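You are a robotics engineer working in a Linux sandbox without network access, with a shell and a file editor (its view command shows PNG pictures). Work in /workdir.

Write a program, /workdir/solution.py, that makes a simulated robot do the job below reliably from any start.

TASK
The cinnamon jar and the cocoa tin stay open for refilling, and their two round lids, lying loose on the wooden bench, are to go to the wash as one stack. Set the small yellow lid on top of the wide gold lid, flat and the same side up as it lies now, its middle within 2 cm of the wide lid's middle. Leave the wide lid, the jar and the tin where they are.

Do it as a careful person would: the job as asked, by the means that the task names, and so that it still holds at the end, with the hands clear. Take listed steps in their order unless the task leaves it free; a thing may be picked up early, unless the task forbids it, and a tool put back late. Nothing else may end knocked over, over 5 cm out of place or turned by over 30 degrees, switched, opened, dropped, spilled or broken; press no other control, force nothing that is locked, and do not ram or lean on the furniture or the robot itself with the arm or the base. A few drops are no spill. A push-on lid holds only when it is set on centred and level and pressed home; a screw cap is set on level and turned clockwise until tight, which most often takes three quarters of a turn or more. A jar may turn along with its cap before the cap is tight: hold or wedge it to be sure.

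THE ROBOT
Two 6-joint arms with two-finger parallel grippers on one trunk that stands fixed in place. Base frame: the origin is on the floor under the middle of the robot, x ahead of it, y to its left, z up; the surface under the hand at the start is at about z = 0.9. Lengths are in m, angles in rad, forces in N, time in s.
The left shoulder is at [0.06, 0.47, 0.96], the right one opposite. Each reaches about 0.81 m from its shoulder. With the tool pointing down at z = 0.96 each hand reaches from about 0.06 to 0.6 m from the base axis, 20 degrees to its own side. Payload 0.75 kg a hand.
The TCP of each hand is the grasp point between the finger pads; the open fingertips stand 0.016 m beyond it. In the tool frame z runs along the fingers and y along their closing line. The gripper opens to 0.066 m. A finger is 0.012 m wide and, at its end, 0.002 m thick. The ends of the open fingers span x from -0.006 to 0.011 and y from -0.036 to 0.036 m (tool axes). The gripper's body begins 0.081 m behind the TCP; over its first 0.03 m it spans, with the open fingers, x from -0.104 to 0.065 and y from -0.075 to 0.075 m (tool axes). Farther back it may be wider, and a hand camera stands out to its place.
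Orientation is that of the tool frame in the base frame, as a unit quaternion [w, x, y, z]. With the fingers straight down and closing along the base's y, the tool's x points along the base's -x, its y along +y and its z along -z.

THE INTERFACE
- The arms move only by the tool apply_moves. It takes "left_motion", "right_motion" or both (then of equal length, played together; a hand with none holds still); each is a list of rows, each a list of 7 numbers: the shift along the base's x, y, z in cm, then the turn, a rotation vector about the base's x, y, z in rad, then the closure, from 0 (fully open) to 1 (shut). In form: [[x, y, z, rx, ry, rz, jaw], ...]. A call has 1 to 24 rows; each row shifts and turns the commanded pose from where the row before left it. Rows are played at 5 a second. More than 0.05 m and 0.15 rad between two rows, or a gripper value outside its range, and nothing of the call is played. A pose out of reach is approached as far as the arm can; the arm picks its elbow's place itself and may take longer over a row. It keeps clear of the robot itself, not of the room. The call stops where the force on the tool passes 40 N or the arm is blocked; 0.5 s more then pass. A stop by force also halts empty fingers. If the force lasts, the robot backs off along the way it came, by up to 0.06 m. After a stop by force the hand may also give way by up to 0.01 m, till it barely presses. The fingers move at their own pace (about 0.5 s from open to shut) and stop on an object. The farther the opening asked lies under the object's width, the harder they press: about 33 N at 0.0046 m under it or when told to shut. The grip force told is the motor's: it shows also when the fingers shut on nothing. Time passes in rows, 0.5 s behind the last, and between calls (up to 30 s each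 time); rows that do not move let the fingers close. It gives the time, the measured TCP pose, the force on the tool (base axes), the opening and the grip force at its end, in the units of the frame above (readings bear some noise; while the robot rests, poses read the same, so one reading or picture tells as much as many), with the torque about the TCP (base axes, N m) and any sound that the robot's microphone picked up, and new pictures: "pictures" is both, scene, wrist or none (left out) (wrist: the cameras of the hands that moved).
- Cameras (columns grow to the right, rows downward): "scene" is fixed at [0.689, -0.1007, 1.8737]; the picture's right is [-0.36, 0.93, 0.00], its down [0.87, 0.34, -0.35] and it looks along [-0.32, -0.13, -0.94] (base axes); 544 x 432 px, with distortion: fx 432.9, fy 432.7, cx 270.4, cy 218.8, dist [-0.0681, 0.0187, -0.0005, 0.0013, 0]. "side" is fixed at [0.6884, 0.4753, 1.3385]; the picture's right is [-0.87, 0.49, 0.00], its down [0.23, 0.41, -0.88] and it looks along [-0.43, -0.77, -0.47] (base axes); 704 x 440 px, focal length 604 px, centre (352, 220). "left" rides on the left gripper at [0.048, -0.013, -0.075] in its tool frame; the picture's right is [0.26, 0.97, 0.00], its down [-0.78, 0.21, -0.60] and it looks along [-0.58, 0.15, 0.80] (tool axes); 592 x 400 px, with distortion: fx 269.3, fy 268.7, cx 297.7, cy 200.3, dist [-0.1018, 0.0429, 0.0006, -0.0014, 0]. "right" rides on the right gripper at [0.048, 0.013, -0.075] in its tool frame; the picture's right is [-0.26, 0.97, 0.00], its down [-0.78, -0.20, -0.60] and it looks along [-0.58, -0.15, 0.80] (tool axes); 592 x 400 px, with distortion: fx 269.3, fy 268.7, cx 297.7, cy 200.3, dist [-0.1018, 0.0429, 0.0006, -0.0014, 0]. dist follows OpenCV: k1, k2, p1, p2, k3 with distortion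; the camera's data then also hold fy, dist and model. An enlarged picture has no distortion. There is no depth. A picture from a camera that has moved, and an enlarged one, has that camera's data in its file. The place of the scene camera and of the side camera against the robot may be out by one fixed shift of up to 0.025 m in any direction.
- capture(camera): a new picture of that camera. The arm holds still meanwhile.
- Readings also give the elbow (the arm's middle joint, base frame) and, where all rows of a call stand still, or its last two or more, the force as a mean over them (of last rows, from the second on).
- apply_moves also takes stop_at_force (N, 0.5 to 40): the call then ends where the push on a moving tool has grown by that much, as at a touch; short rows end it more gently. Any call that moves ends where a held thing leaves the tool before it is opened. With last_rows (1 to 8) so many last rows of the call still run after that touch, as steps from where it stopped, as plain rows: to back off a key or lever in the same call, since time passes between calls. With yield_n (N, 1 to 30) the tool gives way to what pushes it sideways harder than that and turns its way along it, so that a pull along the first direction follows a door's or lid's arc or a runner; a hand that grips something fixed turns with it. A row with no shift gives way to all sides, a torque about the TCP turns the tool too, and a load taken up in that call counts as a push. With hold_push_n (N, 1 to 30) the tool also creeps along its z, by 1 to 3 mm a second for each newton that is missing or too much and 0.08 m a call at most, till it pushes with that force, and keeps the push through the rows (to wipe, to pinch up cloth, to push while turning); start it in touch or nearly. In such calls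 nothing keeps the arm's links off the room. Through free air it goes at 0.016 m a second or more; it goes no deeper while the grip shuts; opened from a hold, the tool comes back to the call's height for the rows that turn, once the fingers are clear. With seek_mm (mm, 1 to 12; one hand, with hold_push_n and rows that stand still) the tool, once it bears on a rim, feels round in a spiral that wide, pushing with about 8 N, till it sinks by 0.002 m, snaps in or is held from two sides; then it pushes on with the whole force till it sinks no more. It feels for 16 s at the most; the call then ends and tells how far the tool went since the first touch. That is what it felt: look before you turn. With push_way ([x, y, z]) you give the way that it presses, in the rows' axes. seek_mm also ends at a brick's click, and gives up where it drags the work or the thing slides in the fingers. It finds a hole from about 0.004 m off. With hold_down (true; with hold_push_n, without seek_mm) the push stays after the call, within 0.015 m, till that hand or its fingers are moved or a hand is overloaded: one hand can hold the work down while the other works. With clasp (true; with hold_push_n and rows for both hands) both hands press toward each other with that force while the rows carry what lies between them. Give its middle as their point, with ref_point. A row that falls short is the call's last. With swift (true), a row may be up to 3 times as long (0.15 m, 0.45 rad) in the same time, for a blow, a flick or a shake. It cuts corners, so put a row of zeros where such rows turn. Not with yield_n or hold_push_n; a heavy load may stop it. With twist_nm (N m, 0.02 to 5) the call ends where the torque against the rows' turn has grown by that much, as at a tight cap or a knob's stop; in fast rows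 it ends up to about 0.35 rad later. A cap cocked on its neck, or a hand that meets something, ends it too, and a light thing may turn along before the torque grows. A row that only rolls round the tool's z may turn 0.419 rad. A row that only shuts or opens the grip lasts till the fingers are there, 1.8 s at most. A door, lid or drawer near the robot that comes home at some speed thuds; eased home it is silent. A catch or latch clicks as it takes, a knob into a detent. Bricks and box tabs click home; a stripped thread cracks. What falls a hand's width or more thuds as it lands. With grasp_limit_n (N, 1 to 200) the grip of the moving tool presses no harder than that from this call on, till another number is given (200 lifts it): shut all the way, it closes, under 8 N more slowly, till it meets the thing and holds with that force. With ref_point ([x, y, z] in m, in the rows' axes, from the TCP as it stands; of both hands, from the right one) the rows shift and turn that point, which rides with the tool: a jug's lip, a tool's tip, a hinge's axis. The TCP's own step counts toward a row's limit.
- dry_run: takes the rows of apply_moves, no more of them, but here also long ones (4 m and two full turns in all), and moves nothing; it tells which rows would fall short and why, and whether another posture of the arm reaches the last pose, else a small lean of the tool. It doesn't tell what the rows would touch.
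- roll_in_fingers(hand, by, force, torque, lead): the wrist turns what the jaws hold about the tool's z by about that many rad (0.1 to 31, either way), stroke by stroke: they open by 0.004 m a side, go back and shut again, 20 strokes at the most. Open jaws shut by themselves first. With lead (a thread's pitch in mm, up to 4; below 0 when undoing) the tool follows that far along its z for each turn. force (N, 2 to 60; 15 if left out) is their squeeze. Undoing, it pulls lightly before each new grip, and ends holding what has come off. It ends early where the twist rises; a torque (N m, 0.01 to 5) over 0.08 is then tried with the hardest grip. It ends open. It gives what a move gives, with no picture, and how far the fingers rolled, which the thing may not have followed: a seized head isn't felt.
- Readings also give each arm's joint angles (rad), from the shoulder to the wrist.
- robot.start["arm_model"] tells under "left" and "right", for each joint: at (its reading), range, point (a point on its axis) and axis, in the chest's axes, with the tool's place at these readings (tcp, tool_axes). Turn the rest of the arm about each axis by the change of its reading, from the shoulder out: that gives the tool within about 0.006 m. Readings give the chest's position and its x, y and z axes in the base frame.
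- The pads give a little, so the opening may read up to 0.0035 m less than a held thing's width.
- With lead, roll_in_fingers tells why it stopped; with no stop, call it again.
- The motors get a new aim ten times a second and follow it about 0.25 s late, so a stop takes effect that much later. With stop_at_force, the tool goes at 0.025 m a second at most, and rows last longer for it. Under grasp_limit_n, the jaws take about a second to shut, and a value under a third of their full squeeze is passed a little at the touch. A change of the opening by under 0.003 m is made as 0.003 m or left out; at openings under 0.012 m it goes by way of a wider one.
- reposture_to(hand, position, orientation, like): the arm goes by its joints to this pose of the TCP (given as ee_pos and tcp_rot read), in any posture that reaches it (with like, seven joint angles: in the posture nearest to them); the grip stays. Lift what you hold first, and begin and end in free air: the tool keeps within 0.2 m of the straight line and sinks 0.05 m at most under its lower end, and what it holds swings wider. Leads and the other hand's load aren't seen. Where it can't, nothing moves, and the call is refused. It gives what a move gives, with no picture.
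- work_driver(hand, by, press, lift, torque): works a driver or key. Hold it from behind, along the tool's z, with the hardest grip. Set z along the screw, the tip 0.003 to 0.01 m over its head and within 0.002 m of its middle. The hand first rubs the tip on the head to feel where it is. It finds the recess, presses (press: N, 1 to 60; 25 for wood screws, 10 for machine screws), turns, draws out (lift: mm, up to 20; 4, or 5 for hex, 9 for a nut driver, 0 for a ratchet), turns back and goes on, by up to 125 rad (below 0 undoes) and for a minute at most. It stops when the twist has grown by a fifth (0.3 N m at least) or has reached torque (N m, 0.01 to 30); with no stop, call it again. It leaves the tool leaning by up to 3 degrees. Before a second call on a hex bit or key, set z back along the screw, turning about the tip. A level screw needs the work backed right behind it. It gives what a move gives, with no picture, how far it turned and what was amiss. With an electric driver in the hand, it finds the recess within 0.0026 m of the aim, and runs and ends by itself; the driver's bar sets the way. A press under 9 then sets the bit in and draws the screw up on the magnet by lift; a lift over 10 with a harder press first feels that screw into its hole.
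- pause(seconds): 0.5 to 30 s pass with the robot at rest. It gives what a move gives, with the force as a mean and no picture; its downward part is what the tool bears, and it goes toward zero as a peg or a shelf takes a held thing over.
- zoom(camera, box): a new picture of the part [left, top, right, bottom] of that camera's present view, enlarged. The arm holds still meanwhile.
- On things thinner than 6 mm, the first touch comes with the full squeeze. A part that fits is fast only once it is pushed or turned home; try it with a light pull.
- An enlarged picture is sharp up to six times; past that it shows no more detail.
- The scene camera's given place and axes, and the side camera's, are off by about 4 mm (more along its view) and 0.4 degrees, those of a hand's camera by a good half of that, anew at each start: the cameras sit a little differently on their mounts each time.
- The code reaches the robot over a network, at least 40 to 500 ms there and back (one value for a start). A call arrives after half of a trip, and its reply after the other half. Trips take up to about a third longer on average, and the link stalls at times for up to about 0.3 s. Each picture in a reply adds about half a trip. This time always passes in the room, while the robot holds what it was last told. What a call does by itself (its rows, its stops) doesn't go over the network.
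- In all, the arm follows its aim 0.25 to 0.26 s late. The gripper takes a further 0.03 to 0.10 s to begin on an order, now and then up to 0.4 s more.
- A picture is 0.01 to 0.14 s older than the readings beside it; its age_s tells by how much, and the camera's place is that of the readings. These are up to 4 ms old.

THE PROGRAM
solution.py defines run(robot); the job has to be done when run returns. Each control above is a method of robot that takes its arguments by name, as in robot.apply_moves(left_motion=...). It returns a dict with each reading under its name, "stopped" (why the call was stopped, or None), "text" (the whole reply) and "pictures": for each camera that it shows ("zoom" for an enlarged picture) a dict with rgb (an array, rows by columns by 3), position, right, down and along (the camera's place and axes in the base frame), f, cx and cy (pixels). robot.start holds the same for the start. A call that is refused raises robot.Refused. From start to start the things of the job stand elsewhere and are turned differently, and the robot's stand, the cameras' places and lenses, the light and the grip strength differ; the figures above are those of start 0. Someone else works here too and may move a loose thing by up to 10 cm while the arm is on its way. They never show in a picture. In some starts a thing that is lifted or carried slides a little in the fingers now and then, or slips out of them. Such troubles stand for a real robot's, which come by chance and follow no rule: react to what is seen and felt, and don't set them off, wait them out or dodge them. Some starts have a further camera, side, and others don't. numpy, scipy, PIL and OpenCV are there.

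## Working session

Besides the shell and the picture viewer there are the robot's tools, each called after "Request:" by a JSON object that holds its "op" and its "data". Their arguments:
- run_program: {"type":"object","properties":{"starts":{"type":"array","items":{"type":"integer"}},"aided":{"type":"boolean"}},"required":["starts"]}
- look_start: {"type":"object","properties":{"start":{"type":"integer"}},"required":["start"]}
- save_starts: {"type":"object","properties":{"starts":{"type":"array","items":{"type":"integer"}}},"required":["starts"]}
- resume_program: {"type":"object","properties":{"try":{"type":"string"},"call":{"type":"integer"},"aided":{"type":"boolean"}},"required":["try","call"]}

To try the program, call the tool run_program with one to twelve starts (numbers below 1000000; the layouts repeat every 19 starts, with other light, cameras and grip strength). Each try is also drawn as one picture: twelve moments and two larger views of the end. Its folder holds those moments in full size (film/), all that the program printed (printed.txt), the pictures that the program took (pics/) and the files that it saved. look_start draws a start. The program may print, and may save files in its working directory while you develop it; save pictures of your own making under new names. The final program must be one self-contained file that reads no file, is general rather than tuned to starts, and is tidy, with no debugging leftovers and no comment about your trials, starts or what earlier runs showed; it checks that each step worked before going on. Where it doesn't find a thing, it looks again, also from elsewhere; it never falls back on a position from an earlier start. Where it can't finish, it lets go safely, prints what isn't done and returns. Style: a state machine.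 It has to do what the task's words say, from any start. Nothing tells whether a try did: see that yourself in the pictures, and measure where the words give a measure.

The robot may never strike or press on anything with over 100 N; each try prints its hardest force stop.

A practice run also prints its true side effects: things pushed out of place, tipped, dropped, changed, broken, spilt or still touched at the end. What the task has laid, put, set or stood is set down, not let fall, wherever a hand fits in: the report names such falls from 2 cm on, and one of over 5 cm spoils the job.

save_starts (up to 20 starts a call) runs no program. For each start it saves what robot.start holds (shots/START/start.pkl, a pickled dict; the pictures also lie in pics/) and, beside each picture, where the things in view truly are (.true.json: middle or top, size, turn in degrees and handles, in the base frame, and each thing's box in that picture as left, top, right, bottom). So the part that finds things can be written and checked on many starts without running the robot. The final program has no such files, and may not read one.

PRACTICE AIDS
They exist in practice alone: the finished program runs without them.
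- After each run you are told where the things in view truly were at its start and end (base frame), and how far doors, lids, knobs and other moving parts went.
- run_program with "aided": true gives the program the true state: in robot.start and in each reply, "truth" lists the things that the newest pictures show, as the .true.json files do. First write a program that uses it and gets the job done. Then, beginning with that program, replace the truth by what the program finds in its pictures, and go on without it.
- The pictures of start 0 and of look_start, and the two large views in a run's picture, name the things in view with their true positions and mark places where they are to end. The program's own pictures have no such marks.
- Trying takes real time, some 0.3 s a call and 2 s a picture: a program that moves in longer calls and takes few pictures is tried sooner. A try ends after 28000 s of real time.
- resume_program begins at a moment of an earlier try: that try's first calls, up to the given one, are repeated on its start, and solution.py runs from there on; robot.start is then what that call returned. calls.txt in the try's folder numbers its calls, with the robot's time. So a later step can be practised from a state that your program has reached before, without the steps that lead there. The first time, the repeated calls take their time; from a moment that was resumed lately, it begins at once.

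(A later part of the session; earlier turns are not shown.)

Request:
{"op": "run_program", "data": {"starts": [22,24], "aided": true}}

```text
start 22: the program ran to its end; ended at 979 s after 524 calls; force stops 2, the hardest at 40 N; side effects: none; picture: runs/012_start22/film.png
truly, at the start (base frame, m): lid middle [0.4, -0.14, 0.909], turned -90.0 degrees; lid middle [0.48, 0.03, 0.909], turned -90.0 degrees; cinnamon jar middle [0.359, 0.191, 0.95], turned -21.0 degrees; cocoa tin middle [0.566, -0.27, 0.963], turned -48.0 degrees; cinnamon roll middle [0.411, -0.449, 0.931]; kitchen scale tare button middle [0.597, -0.159, 0.919], slid to -0.0 (shut 0.0, open 0.002); cinnamon roll middle [0.544, -0.446, 0.932]; utensil drawer middle [0.471, 0.05, 0.765], slid to 0.0 (shut 0.0, open 0.38); kitchen scale middle [0.68, -0.1, 0.909], turned -87.0 degrees; cinnamon roll middle [0.419, -0.568, 0.93]; cinnamon roll middle [0.542, -0.568, 0.929]; cinnamon roll middle [0.687, -0.443, 0.931]; dinner plate middle [0.685, 0.155, 0.912], turned -90.0 degrees
truly, at the end (base frame, m): lid middle [0.424, -0.08, 0.909], turned -27.0 degrees; lid middle [0.48, 0.03, 0.909], turned -90.0 degrees; cinnamon roll middle [0.411, -0.449, 0.931]; cinnamon roll middle [0.419, -0.568, 0.93]; cinnamon jar middle [0.359, 0.191, 0.95], turned -21.0 degrees; cinnamon roll middle [0.544, -0.446, 0.932]; cinnamon roll middle [0.415, -0.695, 0.932]; cinnamon roll middle [0.542, -0.568, 0.929]; cocoa tin middle [0.566, -0.27, 0.963], turned -48.0 degrees; dial middle [0.59, 0.55, 0.948], turned to 0.0 degrees (shut 0.0, open 355.0); kitchen timer middle [0.59, 0.55, 0.917], turned -80.0 degrees; measuring jug middle [0.64, 0.4, 0.972], turned 110.0 degrees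; cinnamon roll middle [0.549, -0.682, 0.933]
truly, parts that move: kitchen scale tare button slides from 0 (shut) to 2 (open) mm: -0 at the start, -0 to -0 on the way, -0 at the end; utensil drawer slides from 0 (shut) to 380 (open) mm: 0 at the start, 0 to 0 on the way, 0 at the end; dial turns from 0 (shut) to 355 (open) degrees: 0 at the start, 0 to 0 on the way, 0 at the end; induction plate heat dial turns from 210 (shut) to 0 (open) degrees: 210 at the start, 210 to 210 on the way, 210 at the end
Setback: the small lid has turned over.
Setback: the small lid has turned over.
Setback: the small lid has turned over.
Setback: the small lid is no longer before the fingers.
Setback: the small lid has turned over.
Setback: the small lid has turned over.
The left arm stopped: stopped in row 4 (left hand): the force on the tool passed its limit at 40 N (the readings are from after the stop); the commanded pose is now the measured one
Setback: the small lid was not tipped.
Setback: the small lid has turned over.
Setback: the small lid has turned over.
Setback: the small lid is no longer before the fingers.
Setback: the small lid has turned over.
The left arm stopped: stopped in row 9 (left hand): the force on the tool passed its limit at 40 N (the readings are from after the stop); the commanded pose is now the measured one
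Setback: the small lid was not tipped.
Setback: the small lid has turned over.
Setback: the small lid did not stay on its wall.
Setback: 10 rounds did not stack the lids.
Not done: the small lid is not seen right side up on the wide lid's middle; 10 rounds did not stack the lids.

start 24: the program ran to its end; ended at 615 s after 475 calls; force stops 0; side effects: none; picture: runs/012_start24/film.png
truly, at the start (base frame, m): lid middle [0.45, -0.14, 0.909], turned -90.0 degrees; lid middle [0.53, 0.03, 0.909], turned -90.0 degrees; cinnamon jar middle [0.421, 0.242, 0.95], turned 0.0 degrees; cinnamon roll middle [0.461, -0.449, 0.931]; kitchen scale tare button middle [0.647, -0.16, 0.919], slid to -0.0 (shut 0.0, open 0.002); utensil drawer middle [0.521, 0.05, 0.765], slid to 0.0 (shut 0.0, open 0.38); cinnamon roll middle [0.594, -0.447, 0.932]
truly, at the end (base frame, m): lid middle [0.544, 0.009, 0.938], turned 118.0 degrees; lid middle [0.534, 0.038, 0.909], turned -92.0 degrees; cinnamon roll middle [0.461, -0.449, 0.931]; cinnamon jar middle [0.421, 0.242, 0.95], turned 0.0 degrees; cinnamon roll middle [0.469, -0.568, 0.93]; cinnamon roll middle [0.594, -0.447, 0.932]; cinnamon roll middle [0.465, -0.695, 0.932]; cinnamon roll middle [0.592, -0.568, 0.929]
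truly, parts that move: kitchen scale tare button slides from 0 (shut) to 2 (open) mm: -0 at the start, -0 to -0 on the way, -0 at the end; utensil drawer slides from 0 (shut) to 380 (open) mm: 0 at the start, 0 to 0 on the way, 0 at the end; dial turns from 0 (shut) to 355 (open) degrees: 0 at the start, 0 to 0 on the way, 0 at the end; induction plate heat dial turns from 210 (shut) to 0 (open) degrees: 210 at the start, 210 to 210 on the way, 210 at the end
Setback: the hand's camera does not show the small lid.
Setback: the small lid has turned over.
Setback: the fingers did not shut across the small lid.
Setback: the fingers did not shut across the small lid.
Setback: the fingers did not shut across the small lid.
Setback: the small lid has turned over.
Setback: the fingers did not shut across the small lid.
Setback: the small lid is no longer before the fingers.
Setback: the fingers did not shut across the small lid.
Setback: the hand's camera does not show the small lid.
Setback: 10 rounds did not stack the lids.
Not done: the small lid is not seen right side up on the wide lid's middle; 10 rounds did not stack the lids.
```

```bash
cd /workdir && cat main.py
```

```text
"""Set the small yellow lid flat on the middle of the wide gold lid.

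A fixed camera gives a coarse map of the bench. The lids lie too far out for a
vertical tool, so the hand leans outward, with the same lean at pick and place
to keep the lid level. The last centimetres are steered by the hand's camera,
which measures the lids against the fingers. Every round ends in a new survey,
which either confirms the stack or starts the next round.
"""
from collections import namedtuple
from enum import Enum, auto
from itertools import product

import cv2
import numpy as np
from scipy.linalg import null_space
from scipy.ndimage import distance_transform_edt, map_coordinates
from scipy.optimize import least_squares
from scipy.spatial.transform import Rotation

Shape = namedtuple("Shape", "radius height fillet groove mirrors tilt_doubt")
Lid = namedtuple("Lid", "top axis")
Sighting = namedtuple("Sighting", "top axis view")
Visit = namedtuple("Visit", "cost top facing")
Plan = namedtuple("Plan", "cost arm lean pick place")

UP = np.array([0.0, 0.0, 1.0])
LEVEL = np.array([1.0, 1.0, 0.0])
BENCH_Z = 0.9
CELL = 0.002
MAP_X = np.arange(0.15, 0.86, CELL)
MAP_Y = np.arange(-0.55, 0.55, CELL)
MAP = np.dstack([*np.meshgrid(MAP_X, MAP_Y, indexing="ij"), np.full((len(MAP_X), len(MAP_Y)), BENCH_Z)])

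SMALL = Shape(radius=0.0191, height=0.0187, fillet=0.0012, groove=0.0, mirrors=False, tilt_doubt=0.1)
WIDE = Shape(radius=0.0396, height=0.018, fillet=0.002, groove=0.0016, mirrors=True, tilt_doubt=0.06)

OPEN, SHUT = 0.0, 1.0
GRIP_N = 20
GRIP_POINT = np.array([-0.001, 0.0, 0.0055])  # middle of the held lid's top, in the tool frame
LEANS = np.radians(np.arange(25, 53, 3))
TIP_LEANS = np.radians([49, 42])  # before and after half a roll; together they tip the lid by a quarter turn
SWIVELS = np.radians([0, 15, -15, 30, -30, 45, -45, 60, -60, 80, -80])
STANDOFF = 0.10
CARRY_HEIGHT = 0.036
CARRY_LEG = 0.065
TRAVEL_Z = 1.11
SHOULDER_SLACK = 0.026  # rad of command that friction swallows when the shoulder reverses
CENTRED = 0.015
MAX_ROUNDS = 10


# ---------------------------------------------------------------- geometry

def unit(vector):
    return vector / np.linalg.norm(vector, axis=-1, keepdims=True)


def flat_length(vector):
    return np.linalg.norm(vector[..., :2], axis=-1)


def shortfall(value, wanted):
    return max(0.0, 1 - value / wanted)


def box(xs, ys, zs):
    return np.stack(np.meshgrid(xs, ys, zs), -1).reshape(-1, 3)


def turn(rotvec):
    return Rotation.from_rotvec(rotvec).as_matrix()


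def turn_between(start, end):
    return Rotation.from_matrix(end @ start.T).as_rotvec()


def tool_facing(heading, lean):
    """Tool axes with a level closing line and the fingers leaning from straight down toward heading."""
    return turn(heading * UP) @ turn([0.0, -lean, 0.0]) @ np.diag([-1.0, 1.0, -1.0])


def levelled(facing, axis):
    """The tool axes rolled till the closing line is square to the axis of a lying lid."""
    roll = np.clip(facing[:, 1] @ axis, -0.1, 0.1) * axis[2]
    return turn(-roll * unit(np.cross(facing[:, 1], UP))) @ facing


def middle_of(lid):
    return lid.top - SMALL.height / 2 * lid.axis


def way_down(lid, face):
    """The shift that centres the small lid over a face, and the gap under its lowest point."""
    way = face.top - (lid.top - SMALL.height * lid.axis)
    height = -way @ face.axis
    return way + height * face.axis, height - SMALL.radius * np.linalg.norm(np.cross(lid.axis, face.axis))


# ---------------------------------------------------------------- pictures

def sample(image, pixels, outside=np.nan):
    return map_coordinates(image, [pixels[..., 1], pixels[..., 0]], order=1, cval=outside)


def disc(radius):
    return cv2.getStructuringElement(cv2.MORPH_ELLIPSE, (2 * int(radius) + 1,) * 2)


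def morph(mask, how, radius):
    return cv2.morphologyEx(mask.astype(np.uint8), how, disc(radius / CELL)) > 0


def ring_mean(cells, inner, outer):
    span = np.arange(-int(outer / CELL), int(outer / CELL) + 1) * CELL
    distance = np.hypot(*np.meshgrid(span, span))
    ring = ((distance >= inner) & (distance <= outer)).astype(np.float32)
    return cv2.filter2D(cells.astype(np.float32), -1, ring / ring.sum(), borderType=cv2.BORDER_CONSTANT)


class View:
    """A picture freed of lens distortion, with its camera and its colour features."""

    def __init__(self, picture):
        self.origin = np.array(picture["position"], float)
        self.axes = np.array([picture[name] for name in ("right", "down", "along")], float)
        self.focal = np.array([picture["f"], picture.get("fy", picture["f"])], float)
        self.centre = np.array([picture["cx"], picture["cy"]], float)
        rgb = np.asarray(picture["rgb"], np.float32)
        if picture.get("dist") is not None:
            lens = np.diag([*self.focal, 1.0])
            lens[:2, 2] = self.centre
            rgb = cv2.undistort(rgb, lens, np.array(picture["dist"], float))
        self.rgb = cv2.GaussianBlur(rgb, (0, 0), 0.8)
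        red, green, blue = cv2.split(self.rgb)
        self.hue = np.clip((green - blue) / (np.maximum(red - blue, 0) + 5), 0, 1.1)  # 0 red, 1 yellow
        self.greenness = np.clip(green / (red + 1), 0, 1.1)
        self.paleness = blue / (red + 1)
        colourful = (self.paleness < 0.55) & (red - blue > 40)
        self.dark = ~colourful & (red < 110)
        orange = colourful & (red - blue > 70) & (self.hue > 0.33) & (self.hue < 0.75)
        wood_hue = np.median(self.hue[orange]) if orange.any() else 0.5
        self.wood = colourful & (red > 70) & (np.abs(self.hue - wood_hue) < 0.2)
        self.yellow = np.clip((self.hue - wood_hue - 0.08) / 0.08, 0, 1) * (green - blue > 35) * (green < 1.08 * red)
        self.glare = (green > max(165, 0.9 * green.max())) & (self.greenness > 0.85)

    def project(self, points):
        local = (points - self.origin) @ self.axes.T
        return self.centre + self.focal * local[..., :2] / np.maximum(local[..., 2:], 1e-3)

    def from_above(self, image, height):
        """The image laid on the map's cells, at that height over the bench."""
        return sample(image.astype(np.float32), self.project(MAP + height * UP), 0.0)

    def covered_by(self, solids):
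        """The pixels behind convex solids, each given by its points."""
        mask = np.zeros(self.hue.shape, np.uint8)
        for points in solids:
            cv2.fillConvexPoly(mask, cv2.convexHull(self.project(points).astype(np.int32)), 1)
        return mask > 0


def lid_candidates(view, shape, beside=None):
    """Top middles of yellow or glaring discs of a lid's size on the wood, likeliest first."""
    radius = shape.radius
    yellow, glare, wood = (view.from_above(m, shape.height) for m in (view.yellow, view.glare, view.wood))
    if beside is not None:
        known = flat_length(MAP - beside) < WIDE.radius + 0.003
        yellow[known], glare[known], wood[known] = 0, 0, 1
    bright = np.maximum(yellow, glare)
    score = (0.8 * ring_mean(bright, 0, radius) + 0.2 * ring_mean(yellow, 0, radius)
             - ring_mean(bright + 0.4 * (1 - np.maximum(wood, bright)), radius + 0.004, radius + 0.014))
    for _ in range(3):
        best = np.unravel_index(score.argmax(), score.shape)
        if score[best] < 0.38:
            return
        yield MAP[best] + shape.height * UP
        score[flat_length(MAP - MAP[best]) < 2 * radius] = 0


def outline(view, shape, lid):
    """Points on a lid's visible edges, their outward normals in the picture, and which ring its top."""
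    sight = view.origin - lid.top
    near = unit(sight - (sight @ lid.axis) * lid.axis)
    across = np.cross(lid.axis, near)
    flank = np.arccos(min(1.0, shape.radius / (sight @ near)))

    def wall(angles, depths):
        outward = np.outer(np.cos(angles), near) + np.outer(np.sin(angles), across)
        core = lid.top + (shape.radius - shape.fillet) * outward - np.outer(depths, lid.axis)
        rays = view.origin - core
        return core, outward, np.arctan2(rays @ lid.axis, np.sum(rays * outward, 1))

    # On the rounded edge, slope says where the top's colour ends as seen from the camera.
    core, outward, rise = wall(np.linspace(0, 2 * np.pi, 60, endpoint=False), shape.fillet)
    slope = np.maximum(rise - np.pi / 2, np.minimum(rise / 2, np.pi / 2 - rise) if shape.mirrors else 0.35)
    parts = [(core, outward, slope, np.cross(lid.axis, outward))]
    if not shape.mirrors and flank > 0.5:
        core, outward, rise = wall(np.linspace(-flank, flank, 24), shape.height - shape.fillet)
        parts.append((core, outward, rise - np.pi / 2, np.cross(lid.axis, outward)))
        for side in (-1, 1):
            core, outward, _ = wall(np.full(6, side * flank), np.linspace(0.25, 0.8, 6) * shape.height)
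            parts.append((core, outward, np.zeros(6), np.tile(side * lid.axis, (6, 1))))
    core, outward, slope, tangent = (np.concatenate(part) for part in zip(*parts))
    points = core + shape.fillet * (outward * np.cos(slope)[:, None] + np.outer(np.sin(slope), lid.axis))
    along = unit(view.project(points + 1e-4 * tangent) - view.project(points))
    return points, along[:, ::-1] * [-1, 1], np.arange(len(points)) < len(parts[0][0])


class OutlineFit:
    """Matches a lid's outline to the colour edges of one picture, near a given point."""

    def __init__(self, view, shape, near, hidden=False):
        self.view, self.shape = view, shape
        self.ray = unit(near - view.origin)
        self.pixel = np.linalg.norm(near - view.origin) / view.focal[0]
        # Closing wipes out the groove in the wide lid's top, which would pass for its edge.
        self.hue, self.greenness = (cv2.morphologyEx(image, cv2.MORPH_CLOSE, disc(shape.groove / self.pixel))
                                    for image in (np.maximum(view.hue, view.glare * np.float32(0.9)), view.greenness))
        self.hue[cv2.dilate((view.dark | hidden).astype(np.uint8), np.ones((3, 3), np.uint8)) > 0] = np.nan

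    def best(self, guesses, search):
        """The lid that matches best within search of one of the guesses; None if none matches."""
        if self.ray @ self.view.axes[2] < 0.3:
            return None
        depths = (0.0, -0.02, 0.02) if search > 0.015 else (-0.008, 0.008)
        fits = [self.refine(Lid(top + depth * self.ray, axis), search) for top, axis in guesses for depth in depths]
        lid, seen, matched = max(fits, key=self.merit)
        return lid if seen.mean() > 0.35 and matched.sum() > 0.55 * seen.sum() else None

    def refine(self, guess, search):
        lid = self.scan(guess, search)
        for _ in range(2):
            lid = self.scan(lid, 0.005)
            for width in (7.0, 4.0, 3.0):
                lid, seen, matched = self.snap(lid, width, guess.axis)
        return lid, seen, matched

    def merit(self, fit):
        lid, seen, matched = fit
        score = matched - 0.5 * seen
        if self.shape.mirrors:
            points, normals, _ = outline(self.view, self.shape, lid)
            score -= seen * sample(self.view.yellow, self.view.project(points) + 0.003 / self.pixel * normals, 0.0)
        return score.mean()

    def contrast(self, pixels, normals, on_top, gap):
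        inner, outer = pixels - gap * normals, pixels + gap * normals
        return (np.where(on_top, 0.5, 1.5) * (sample(self.hue, inner) - sample(self.hue, outer))
                + 0.7 * on_top * (sample(self.greenness, inner) - sample(self.greenness, outer)))

    def scan(self, lid, extent):
        """The lid shifted to the best place on a grid of that extent across the line of sight."""
        points, normals, on_top = outline(self.view, self.shape, lid)
        step = max(1.5 * self.pixel, extent / 16)
        span = np.arange(-int(extent / step), int(extent / step) + 1) * step
        sideways = unit(np.cross(self.ray, self.view.axes[1]))
        shifts = box(span, span, np.linspace(-0.01, 0.01, 7)) @ [sideways, np.cross(self.ray, sideways), self.ray]
        strength = self.contrast(self.view.project(points + shifts[:, None]), normals, on_top, 1 + step / self.pixel)
        return Lid(lid.top + shifts[np.nansum(np.clip(strength, -0.1, 0.1), 1).argmax()], lid.axis)

    def snap(self, lid, width, likely_axis):
        """The lid drawn to edges within width pixels, which outline points are seen, and which match."""
        points, normals, on_top = outline(self.view, self.shape, lid)
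        offsets = np.arange(-width, width + 0.01, 0.25)
        probes = self.view.project(points) + offsets[:, None, None] * normals
        strength = np.mean([self.contrast(probes + aside * normals[:, ::-1] * [1, -1], normals, on_top, 1.5)
                            for aside in (-1.5, 0.0, 1.5)], 0)
        seen = np.isfinite(strength).all(0)
        strength = np.nan_to_num(strength)
        best = strength.argmax(0)
        edges = probes[best, np.arange(len(best))]
        weight = np.clip(strength.max(0) / 0.08, 0, 1) * seen * (np.abs(offsets[best]) < width)
        tilts = self.shape.tilt_doubt * null_space([lid.axis]).T

        def changed(x):
            return Lid(lid.top + 1e-3 * x[:3], unit(lid.axis + x[3:] @ tilts))

        def misfit(x):
            top, axis = changed(x)
            moved = top + (points - lid.top) @ turn(np.cross(lid.axis, axis)).T
            return np.sum((self.view.project(moved) - edges) * normals, 1)

        def residuals(x):
            return np.r_[weight * misfit(x), x[:3] / 50, (changed(x).axis - likely_axis) / self.shape.tilt_doubt]

        change = least_squares(residuals, np.zeros(5), loss="cauchy").x
        return changed(change), seen, (weight > 0.5) & (np.abs(misfit(change)) < 1.8)


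def postures(top, wide_top):
    """How a lid seen at this place on the bench may lie: flat, or leaning on the wide lid's rim."""
    lids = [Lid(top, UP)]
    if wide_top is not None and flat_length(top - wide_top) < WIDE.radius + SMALL.radius + 0.01:
        outward = unit((top - wide_top) * LEVEL)
        lids += [Lid(top + 0.008 * UP, np.cos(tilt) * UP + np.sin(tilt) * outward) for tilt in (0.55, 0.8)]
    return lids


def at_height(view, point, z):
    """Where the camera's ray through the point meets the height z."""
    ray = point - view.origin
    return view.origin + ray * (z - view.origin[2]) / ray[2]


def match_edges(view, lid, shifts):
    """The small lid's top after the shift that lays its outline on edges of any colour; None if none does."""
    points, normals, _ = outline(view, SMALL, lid)
    pixels = view.project(points + shifts[:, None])
    gap = max(1.5, 0.0007 * view.focal[0] / np.linalg.norm(lid.top - view.origin))
    channels = cv2.split(cv2.GaussianBlur(view.rgb, (0, 0), 0.7))

    def change(way):
        return sum(np.abs(sample(c, pixels + gap * way, 0.0) - sample(c, pixels - gap * way, 0.0)) for c in channels)

    score = np.clip((change(normals) - 2 * change(normals[:, ::-1] * [1, -1])) / 20, 0, 1).mean(1)
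    return lid.top + shifts[score.argmax()] if score.max() > 0.5 else None
< truncated lines 319-693 >
...igin)
        size = view.hue.shape[::-1]
        corners = np.clip([view.project(point) - half, view.project(point) + half], 0, size)
        return View(self.robot.zoom(camera=camera, box=[int(c) for c in corners.ravel()])["pictures"]["zoom"])

    def find(self, camera, view, shape, wide_top=None):
        """A lid on the bench, confirmed by a close-up; or None."""
        for top in lid_candidates(view, shape, wide_top):
            close, guesses = self.close_up(camera, view, top), postures(top, wide_top)
            lid = OutlineFit(close, shape, top).best(guesses, 0.012)
            if lid and np.linalg.norm(lid.top - top) < 0.2 * np.linalg.norm(top - view.origin):
                posture = max(guesses, key=lambda guess: guess.axis @ lid.axis)
                return Sighting(at_height(close, lid.top, posture.top[2]), posture.axis, close)
        return None

    def viewpoints(self):
        """Cameras to search with, one after the other; the hands go out to look if the fixed ones fail."""
        yield "scene"
        if "side" in self.robot.start["pictures"]:
            yield "side"
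        for arm in self.arms:
            for heading, distance in ((0.8, 0.42), (1.05, 0.48), (0.75, 0.54), (0.5, 0.46)):
                heading *= -np.sign(arm.shoulder[1])
                place = arm.shoulder + [distance * np.cos(heading), distance * np.sin(heading), 0.16]
                if arm.travel(place, tool_facing(heading, 0.45)):
                    yield arm.side
            arm.park()
        yield "scene"

    def follow_slide(self):
        """Measure anew how the small lid sits in the fingers: how high, and how far to the side."""
        lid, facing = self.held_lid(), self.arm.facing
        shifts = box(np.arange(-0.004, 0.004, 0.0005), np.arange(-0.012, 0.004, 0.0005), [-0.002, 0.0, 0.002, 0.005])
        ways = np.array([facing[:, 1], UP, np.cross(facing[:, 1], UP)])
        top = match_edges(self.capture(self.arm.side), lid, shifts @ ways)
        if top is not None:
            self.held = self.held._replace(top=(top - self.arm.position) @ facing)

    def sight(self, shape, guesses, search, past=None):
        """A lid as the hand's camera shows it past the fingers and past the small lid, if given; or None."""
        view, near = self.capture(self.arm.side), guesses[0].top
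        solids = self.arm.fingers() + ([outline(view, SMALL, past)[0]] if past else [])
        lid = OutlineFit(view, shape, near, view.covered_by(solids)).best(guesses, search)
        return lid if lid and abs(lid.top[2] - near[2]) < 0.025 else None

    def sight_small(self, guesses, search):
        """On gold the small lid has too little contrast, so there its place follows from the wide lid's."""
        if not self.bench.on_wide(self.route.pick.top):
            return self.sight(SMALL, guesses, search)
        guess, perch = guesses[0], self.bench.small_top - self.bench.wide_top
        wide = self.sight(WIDE, [Lid(guess.top - perch, guess.axis)], search, guess)
        return wide and Lid(wide.top + turn(np.cross(UP, wide.axis)) @ perch, wide.axis)

    # ---- states

    def survey(self):
        """With the hands clear, find both lids and tell whether they are stacked."""
        for arm in sorted(self.arms, key=lambda arm: arm is not self.arm):
            arm.park()
        small = wide = overview = None
        for camera in self.viewpoints():
            view = self.capture(camera)
            overview = overview or view
            wide_here = self.find(camera, view, WIDE)
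            on_top = wide_here and find_on_top(wide_here)
            small = on_top or self.find(camera, view, SMALL, wide_here and wide_here.top) or small
            wide = wide_here or wide
            if small and wide:
                break
        else:
            return self.setback(f"no camera shows the {'small' if wide else 'wide'} lid lying", State.GIVE_UP)
        if self.first_side is None:
            self.first_side = hollow_side_up(small)
        self.tips = 0 if hollow_side_up(small) == self.first_side else 2
        if on_top and not self.tips and flat_length(small.top - wide.top) < CENTRED:
            print(f"The lids are stacked, {1000 * flat_length(small.top - wide.top):.0f} mm off centre.")
            return State.FINISH
        if self.route:
            self.tried.append(self.route.pick)
        if len(self.tried) >= MAX_ROUNDS:
            return self.setback(f"{MAX_ROUNDS} rounds did not stack the lids", State.GIVE_UP)
        self.bench, self.sighted = BenchMap(overview, small.top, wide.top), False
        return self.setback("the small lid has turned over", State.PLAN) if self.tips else State.PLAN

    def plan(self):
        planner = Planner(self.bench, self.offset, self.tried)
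        self.route = planner.to_turn_over(self.arms) if self.tips else planner.to_stack(self.arms)
        if not self.route:
            return self.setback("a lid lies out of reach", State.GIVE_UP)
        self.arm = self.route.arm
        for arm in self.arms:
            if arm is not self.arm:
                arm.park()
        return State.REACH

    def reach(self):
        """Stand off from the small lid and find it with the hand's camera."""
        facing = self.route.pick.facing
        top = self.bench.small_top + self.offset
        if not self.arm.travel(top - facing @ GRIP_POINT - STANDOFF * facing[:, 2] + 0.015 * UP, facing):
            return self.setback("the hand did not get to the small lid", State.SURVEY)
        if self.bench.outdated(self.capture("scene")):
            return self.setback("something on the bench has moved", State.SURVEY)
        self.target = self.sight_small(postures(top, self.bench.wide_top + self.offset), 0.045)
        if not self.target:
            return self.setback("the hand's camera does not show the small lid", State.SURVEY)
        self.offset = self.target.top - self.bench.small_top
        if self.sighted:
            return State.ALIGN
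        self.sighted = True
        return State.PLAN

    def align(self):
        """Close in along the fingers, looking after each step, till the lid lies between the pads."""
        facing = levelled(self.route.pick.facing, self.target.axis)
        ahead = np.cross(facing[:, 1], UP)
        grip_point = GRIP_POINT - SMALL.height / 2 * UP @ facing
        stages = [0.055, 0.028, 0.011, 0.0]
        for tries in range(10):
            if not self.arm.move(middle_of(self.target) - facing @ grip_point - stages[0] * facing[:, 2], facing):
                return self.setback("the hand was stopped near the small lid", State.WITHDRAW)
            self.target = self.sight_small([self.target], 0.012)
            if not self.target:
                return self.setback("the small lid is no longer before the fingers", State.WITHDRAW)
            error = middle_of(self.target) - self.arm.position - self.arm.facing @ grip_point
            if len(stages) > 1:
                if abs(error @ facing[:, 1]) < 0.007:
                    stages.pop(0)
            elif max(abs(error @ ahead), abs(error[2]), abs(error @ facing[:, 1]) / 2) < 0.001 + 0.0005 * tries:
                return State.GRIP
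        return self.setback("the fingers did not settle round the small lid", State.WITHDRAW)

    def grip(self):
        """Shut the fingers, which centres the lid on their closing line."""
        if self.route.place is not self.route.pick:
            self.offset = self.target.top - self.bench.small_top
        self.held = Lid((self.target.top - self.arm.position) @ self.arm.facing * [1, 0, 1],
                        self.target.axis @ self.arm.facing)
        self.arm.set_jaw(SHUT)
        if abs(self.arm.opening - 2 * SMALL.radius) > 0.005:
            return self.setback("the fingers did not shut across the small lid", State.RELEASE)
        return State.LIFT

    def lift(self):
        facing = self.arm.facing
        goal = self.arm.position + (BENCH_Z + SMALL.height + CARRY_HEIGHT - self.bench.small_top[2]) * UP
        for _ in range(3):
            self.arm.move(goal, facing)
            if not self.arm.holding:
                return self.setback("the small lid left the fingers as it was lifted", State.WITHDRAW)
            if self.arm.position[2] > goal[2] - 0.005:
                self.bench.take_small()
                return State.CARRY
        return self.setback("the hand did not rise with the small lid", State.TURN_BACK)

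    def carry(self):
        """Bring the lid over its place in short legs, which hold the height, and find the wide lid under it."""
        place = self.route.place
        goal = (place.top * LEVEL + (BENCH_Z + SMALL.height + CARRY_HEIGHT) * UP + self.offset
                - 0.016 * unit(place.facing[:, 2] * LEVEL))
        way_back, turn_back = (self.held_lid().top - goal) * LEVEL, turn_between(place.facing, self.arm.facing)
        for rest in np.linspace(1, 0, 2 + int(flat_length(way_back) / CARRY_LEG))[1:]:
            if place is not self.route.pick and self.bench.outdated(self.capture("scene")):
                return self.setback("something on the bench has moved", State.TURN_BACK)
            facing = turn(rest * turn_back) @ place.facing
            moved = self.arm.move(goal + rest * way_back - facing @ self.held.top, facing, pace=0.015)
            if not self.arm.holding:
                return self.setback("the small lid left the fingers on the way", State.WITHDRAW)
            if not moved:
                return self.setback("the hand was stopped on the way", State.TURN_BACK)
            self.follow_slide()
        self.target = Lid(place.top + self.offset - SMALL.height * UP, UP)
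        if self.stacking:
            self.target = self.sight(WIDE, [self.target], 0.03, self.held_lid())
            if not self.target:
                return self.setback("the wide lid is not under the hand", State.TURN_BACK)
        aslant = 0.35 < self.held_lid().axis[2] < 0.94
        return State.TIP if self.tips and not aslant else State.LOWER

    def turn_back(self):
        """Take the lid back to where it was picked, for a new survey."""
        if self.route.place is self.route.pick:
            self.sink_in_place()
            return State.RELEASE
        self.route, self.tips = self.route._replace(place=self.route.pick), 0
        return State.CARRY

    def tip(self):
        """Half a roll of the leaning hand tips the lid by a quarter turn: onto its wall, then onto its other side."""
        arm, place, middle = self.arm, self.route.place, middle_of(self.held)
        spot, ahead = middle_of(self.held_lid()), unit(place.facing[:, 2] * LEVEL)
        self.tips -= 1
        rest = spot * LEVEL + (self.target.top[2] + (SMALL.radius if self.tips else SMALL.height / 2)) * UP
        steeper = tool_facing(np.arctan2(ahead[1], ahead[0]), TIP_LEANS[1])
        halfway, rolled = (steeper @ turn(-np.copysign(angle, arm.roll) * UP) for angle in (1.5, 3.04))
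        for point, facing in ((spot, steeper), (spot, halfway), (spot, rolled), (rest, rolled), (rest, rolled)):
            tipped = arm.move(point - facing @ middle, facing, pace=0.005) and arm.holding
            if not tipped:
                self.sink_in_place()
                break
        self.release()
        clear = arm.position - 0.06 * steeper[:, 2] + 0.01 * UP
        for facing in (arm.facing, halfway, place.facing):
            arm.move(clear, facing)
        if not tipped:
            return self.setback("the small lid was not tipped", State.SURVEY)
        if not self.tips:
            return State.SURVEY
        self.route = self.route._replace(pick=place)
        self.target = self.sight(SMALL, [Lid(rest - SMALL.height / 2 * ahead, -ahead)], 0.03)
        return State.ALIGN if self.target else self.setback("the small lid did not stay on its wall", State.SURVEY)

    def lower(self):
        """Centre the lid close over its place, looking after each step."""
        facing = levelled(self.arm.facing, self.target.axis)
        for _ in range(5):
            aside, gap = way_down(self.held_lid(), self.target)
            if gap < 0.012 and flat_length(aside) < 0.008:
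                return State.SET_DOWN
            # Staying a little short lets the elbow keep its direction in the last step.
            shift = aside - 0.003 * unit(facing[:, 2] * LEVEL) - (gap - 0.008) * self.target.axis
            self.arm.move(self.arm.position + shift, facing, pace=0.005)
            if not self.arm.holding:
                return self.setback("the small lid left the fingers as it was lowered", State.WITHDRAW)
            self.follow_slide()
            if self.stacking:
                self.target = self.sight(WIDE, [self.target], 0.012, self.held_lid())
                if not self.target:
                    return self.setback("the wide lid is no longer under the hand", State.TURN_BACK)
        return self.setback("the hand did not settle over the place", State.TURN_BACK)

    def set_down(self):
        """Close the last gap; only the first step goes sideways too, so as not to drag the wide lid."""
        facing = self.arm.facing
        aside, gap = way_down(self.held_lid(), self.target)
        for step in range(5):
            shift = aside * (step == 0 and gap > 0.003) - (gap + 0.0005) * self.target.axis
            before = gap
            self.arm.move(self.arm.position + shift, facing, pace=0.004)
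            if not self.arm.holding:
                return self.setback("the small lid left the fingers as it was set down", State.WITHDRAW)
            if self.stacking:
                self.target = self.sight(WIDE, [self.target], 0.012, self.held_lid()) or self.target
            aside, gap = way_down(self.held_lid(), self.target)
            borne = step > 0 and 0.7 * before < gap < 0.008
            if gap < 0.0015 or borne:
                return State.RELEASE
        return self.setback("the small lid did not come down", State.TURN_BACK)

    def release(self):
        for _ in range(3):
            self.arm.set_jaw(OPEN)
            if self.arm.opening > 2 * SMALL.radius + 0.015:
                return State.WITHDRAW
        return self.setback("the fingers do not open", State.GIVE_UP)

    def withdraw(self):
        """Rise off the lids, then back away along the fingers."""
        facing = self.arm.facing
        self.arm.move(self.arm.position + 0.02 * UP - 0.015 * facing[:, 2], facing)
        self.arm.jaw = OPEN
        self.arm.move(self.arm.position - 0.07 * facing[:, 2], facing, pace=0.02)
        return State.SURVEY

    def give_up(self):
        print(f"Not done: the small lid is not seen right side up on the wide lid's middle; {self.trouble}.")
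        if self.arm.holding:
            self.sink_in_place()
            self.release()
            self.withdraw()
        return State.FINISH

    def finish(self):
        for arm in self.arms:
            arm.park()
        return State.END


def run(robot):
    Job(robot).run()
```

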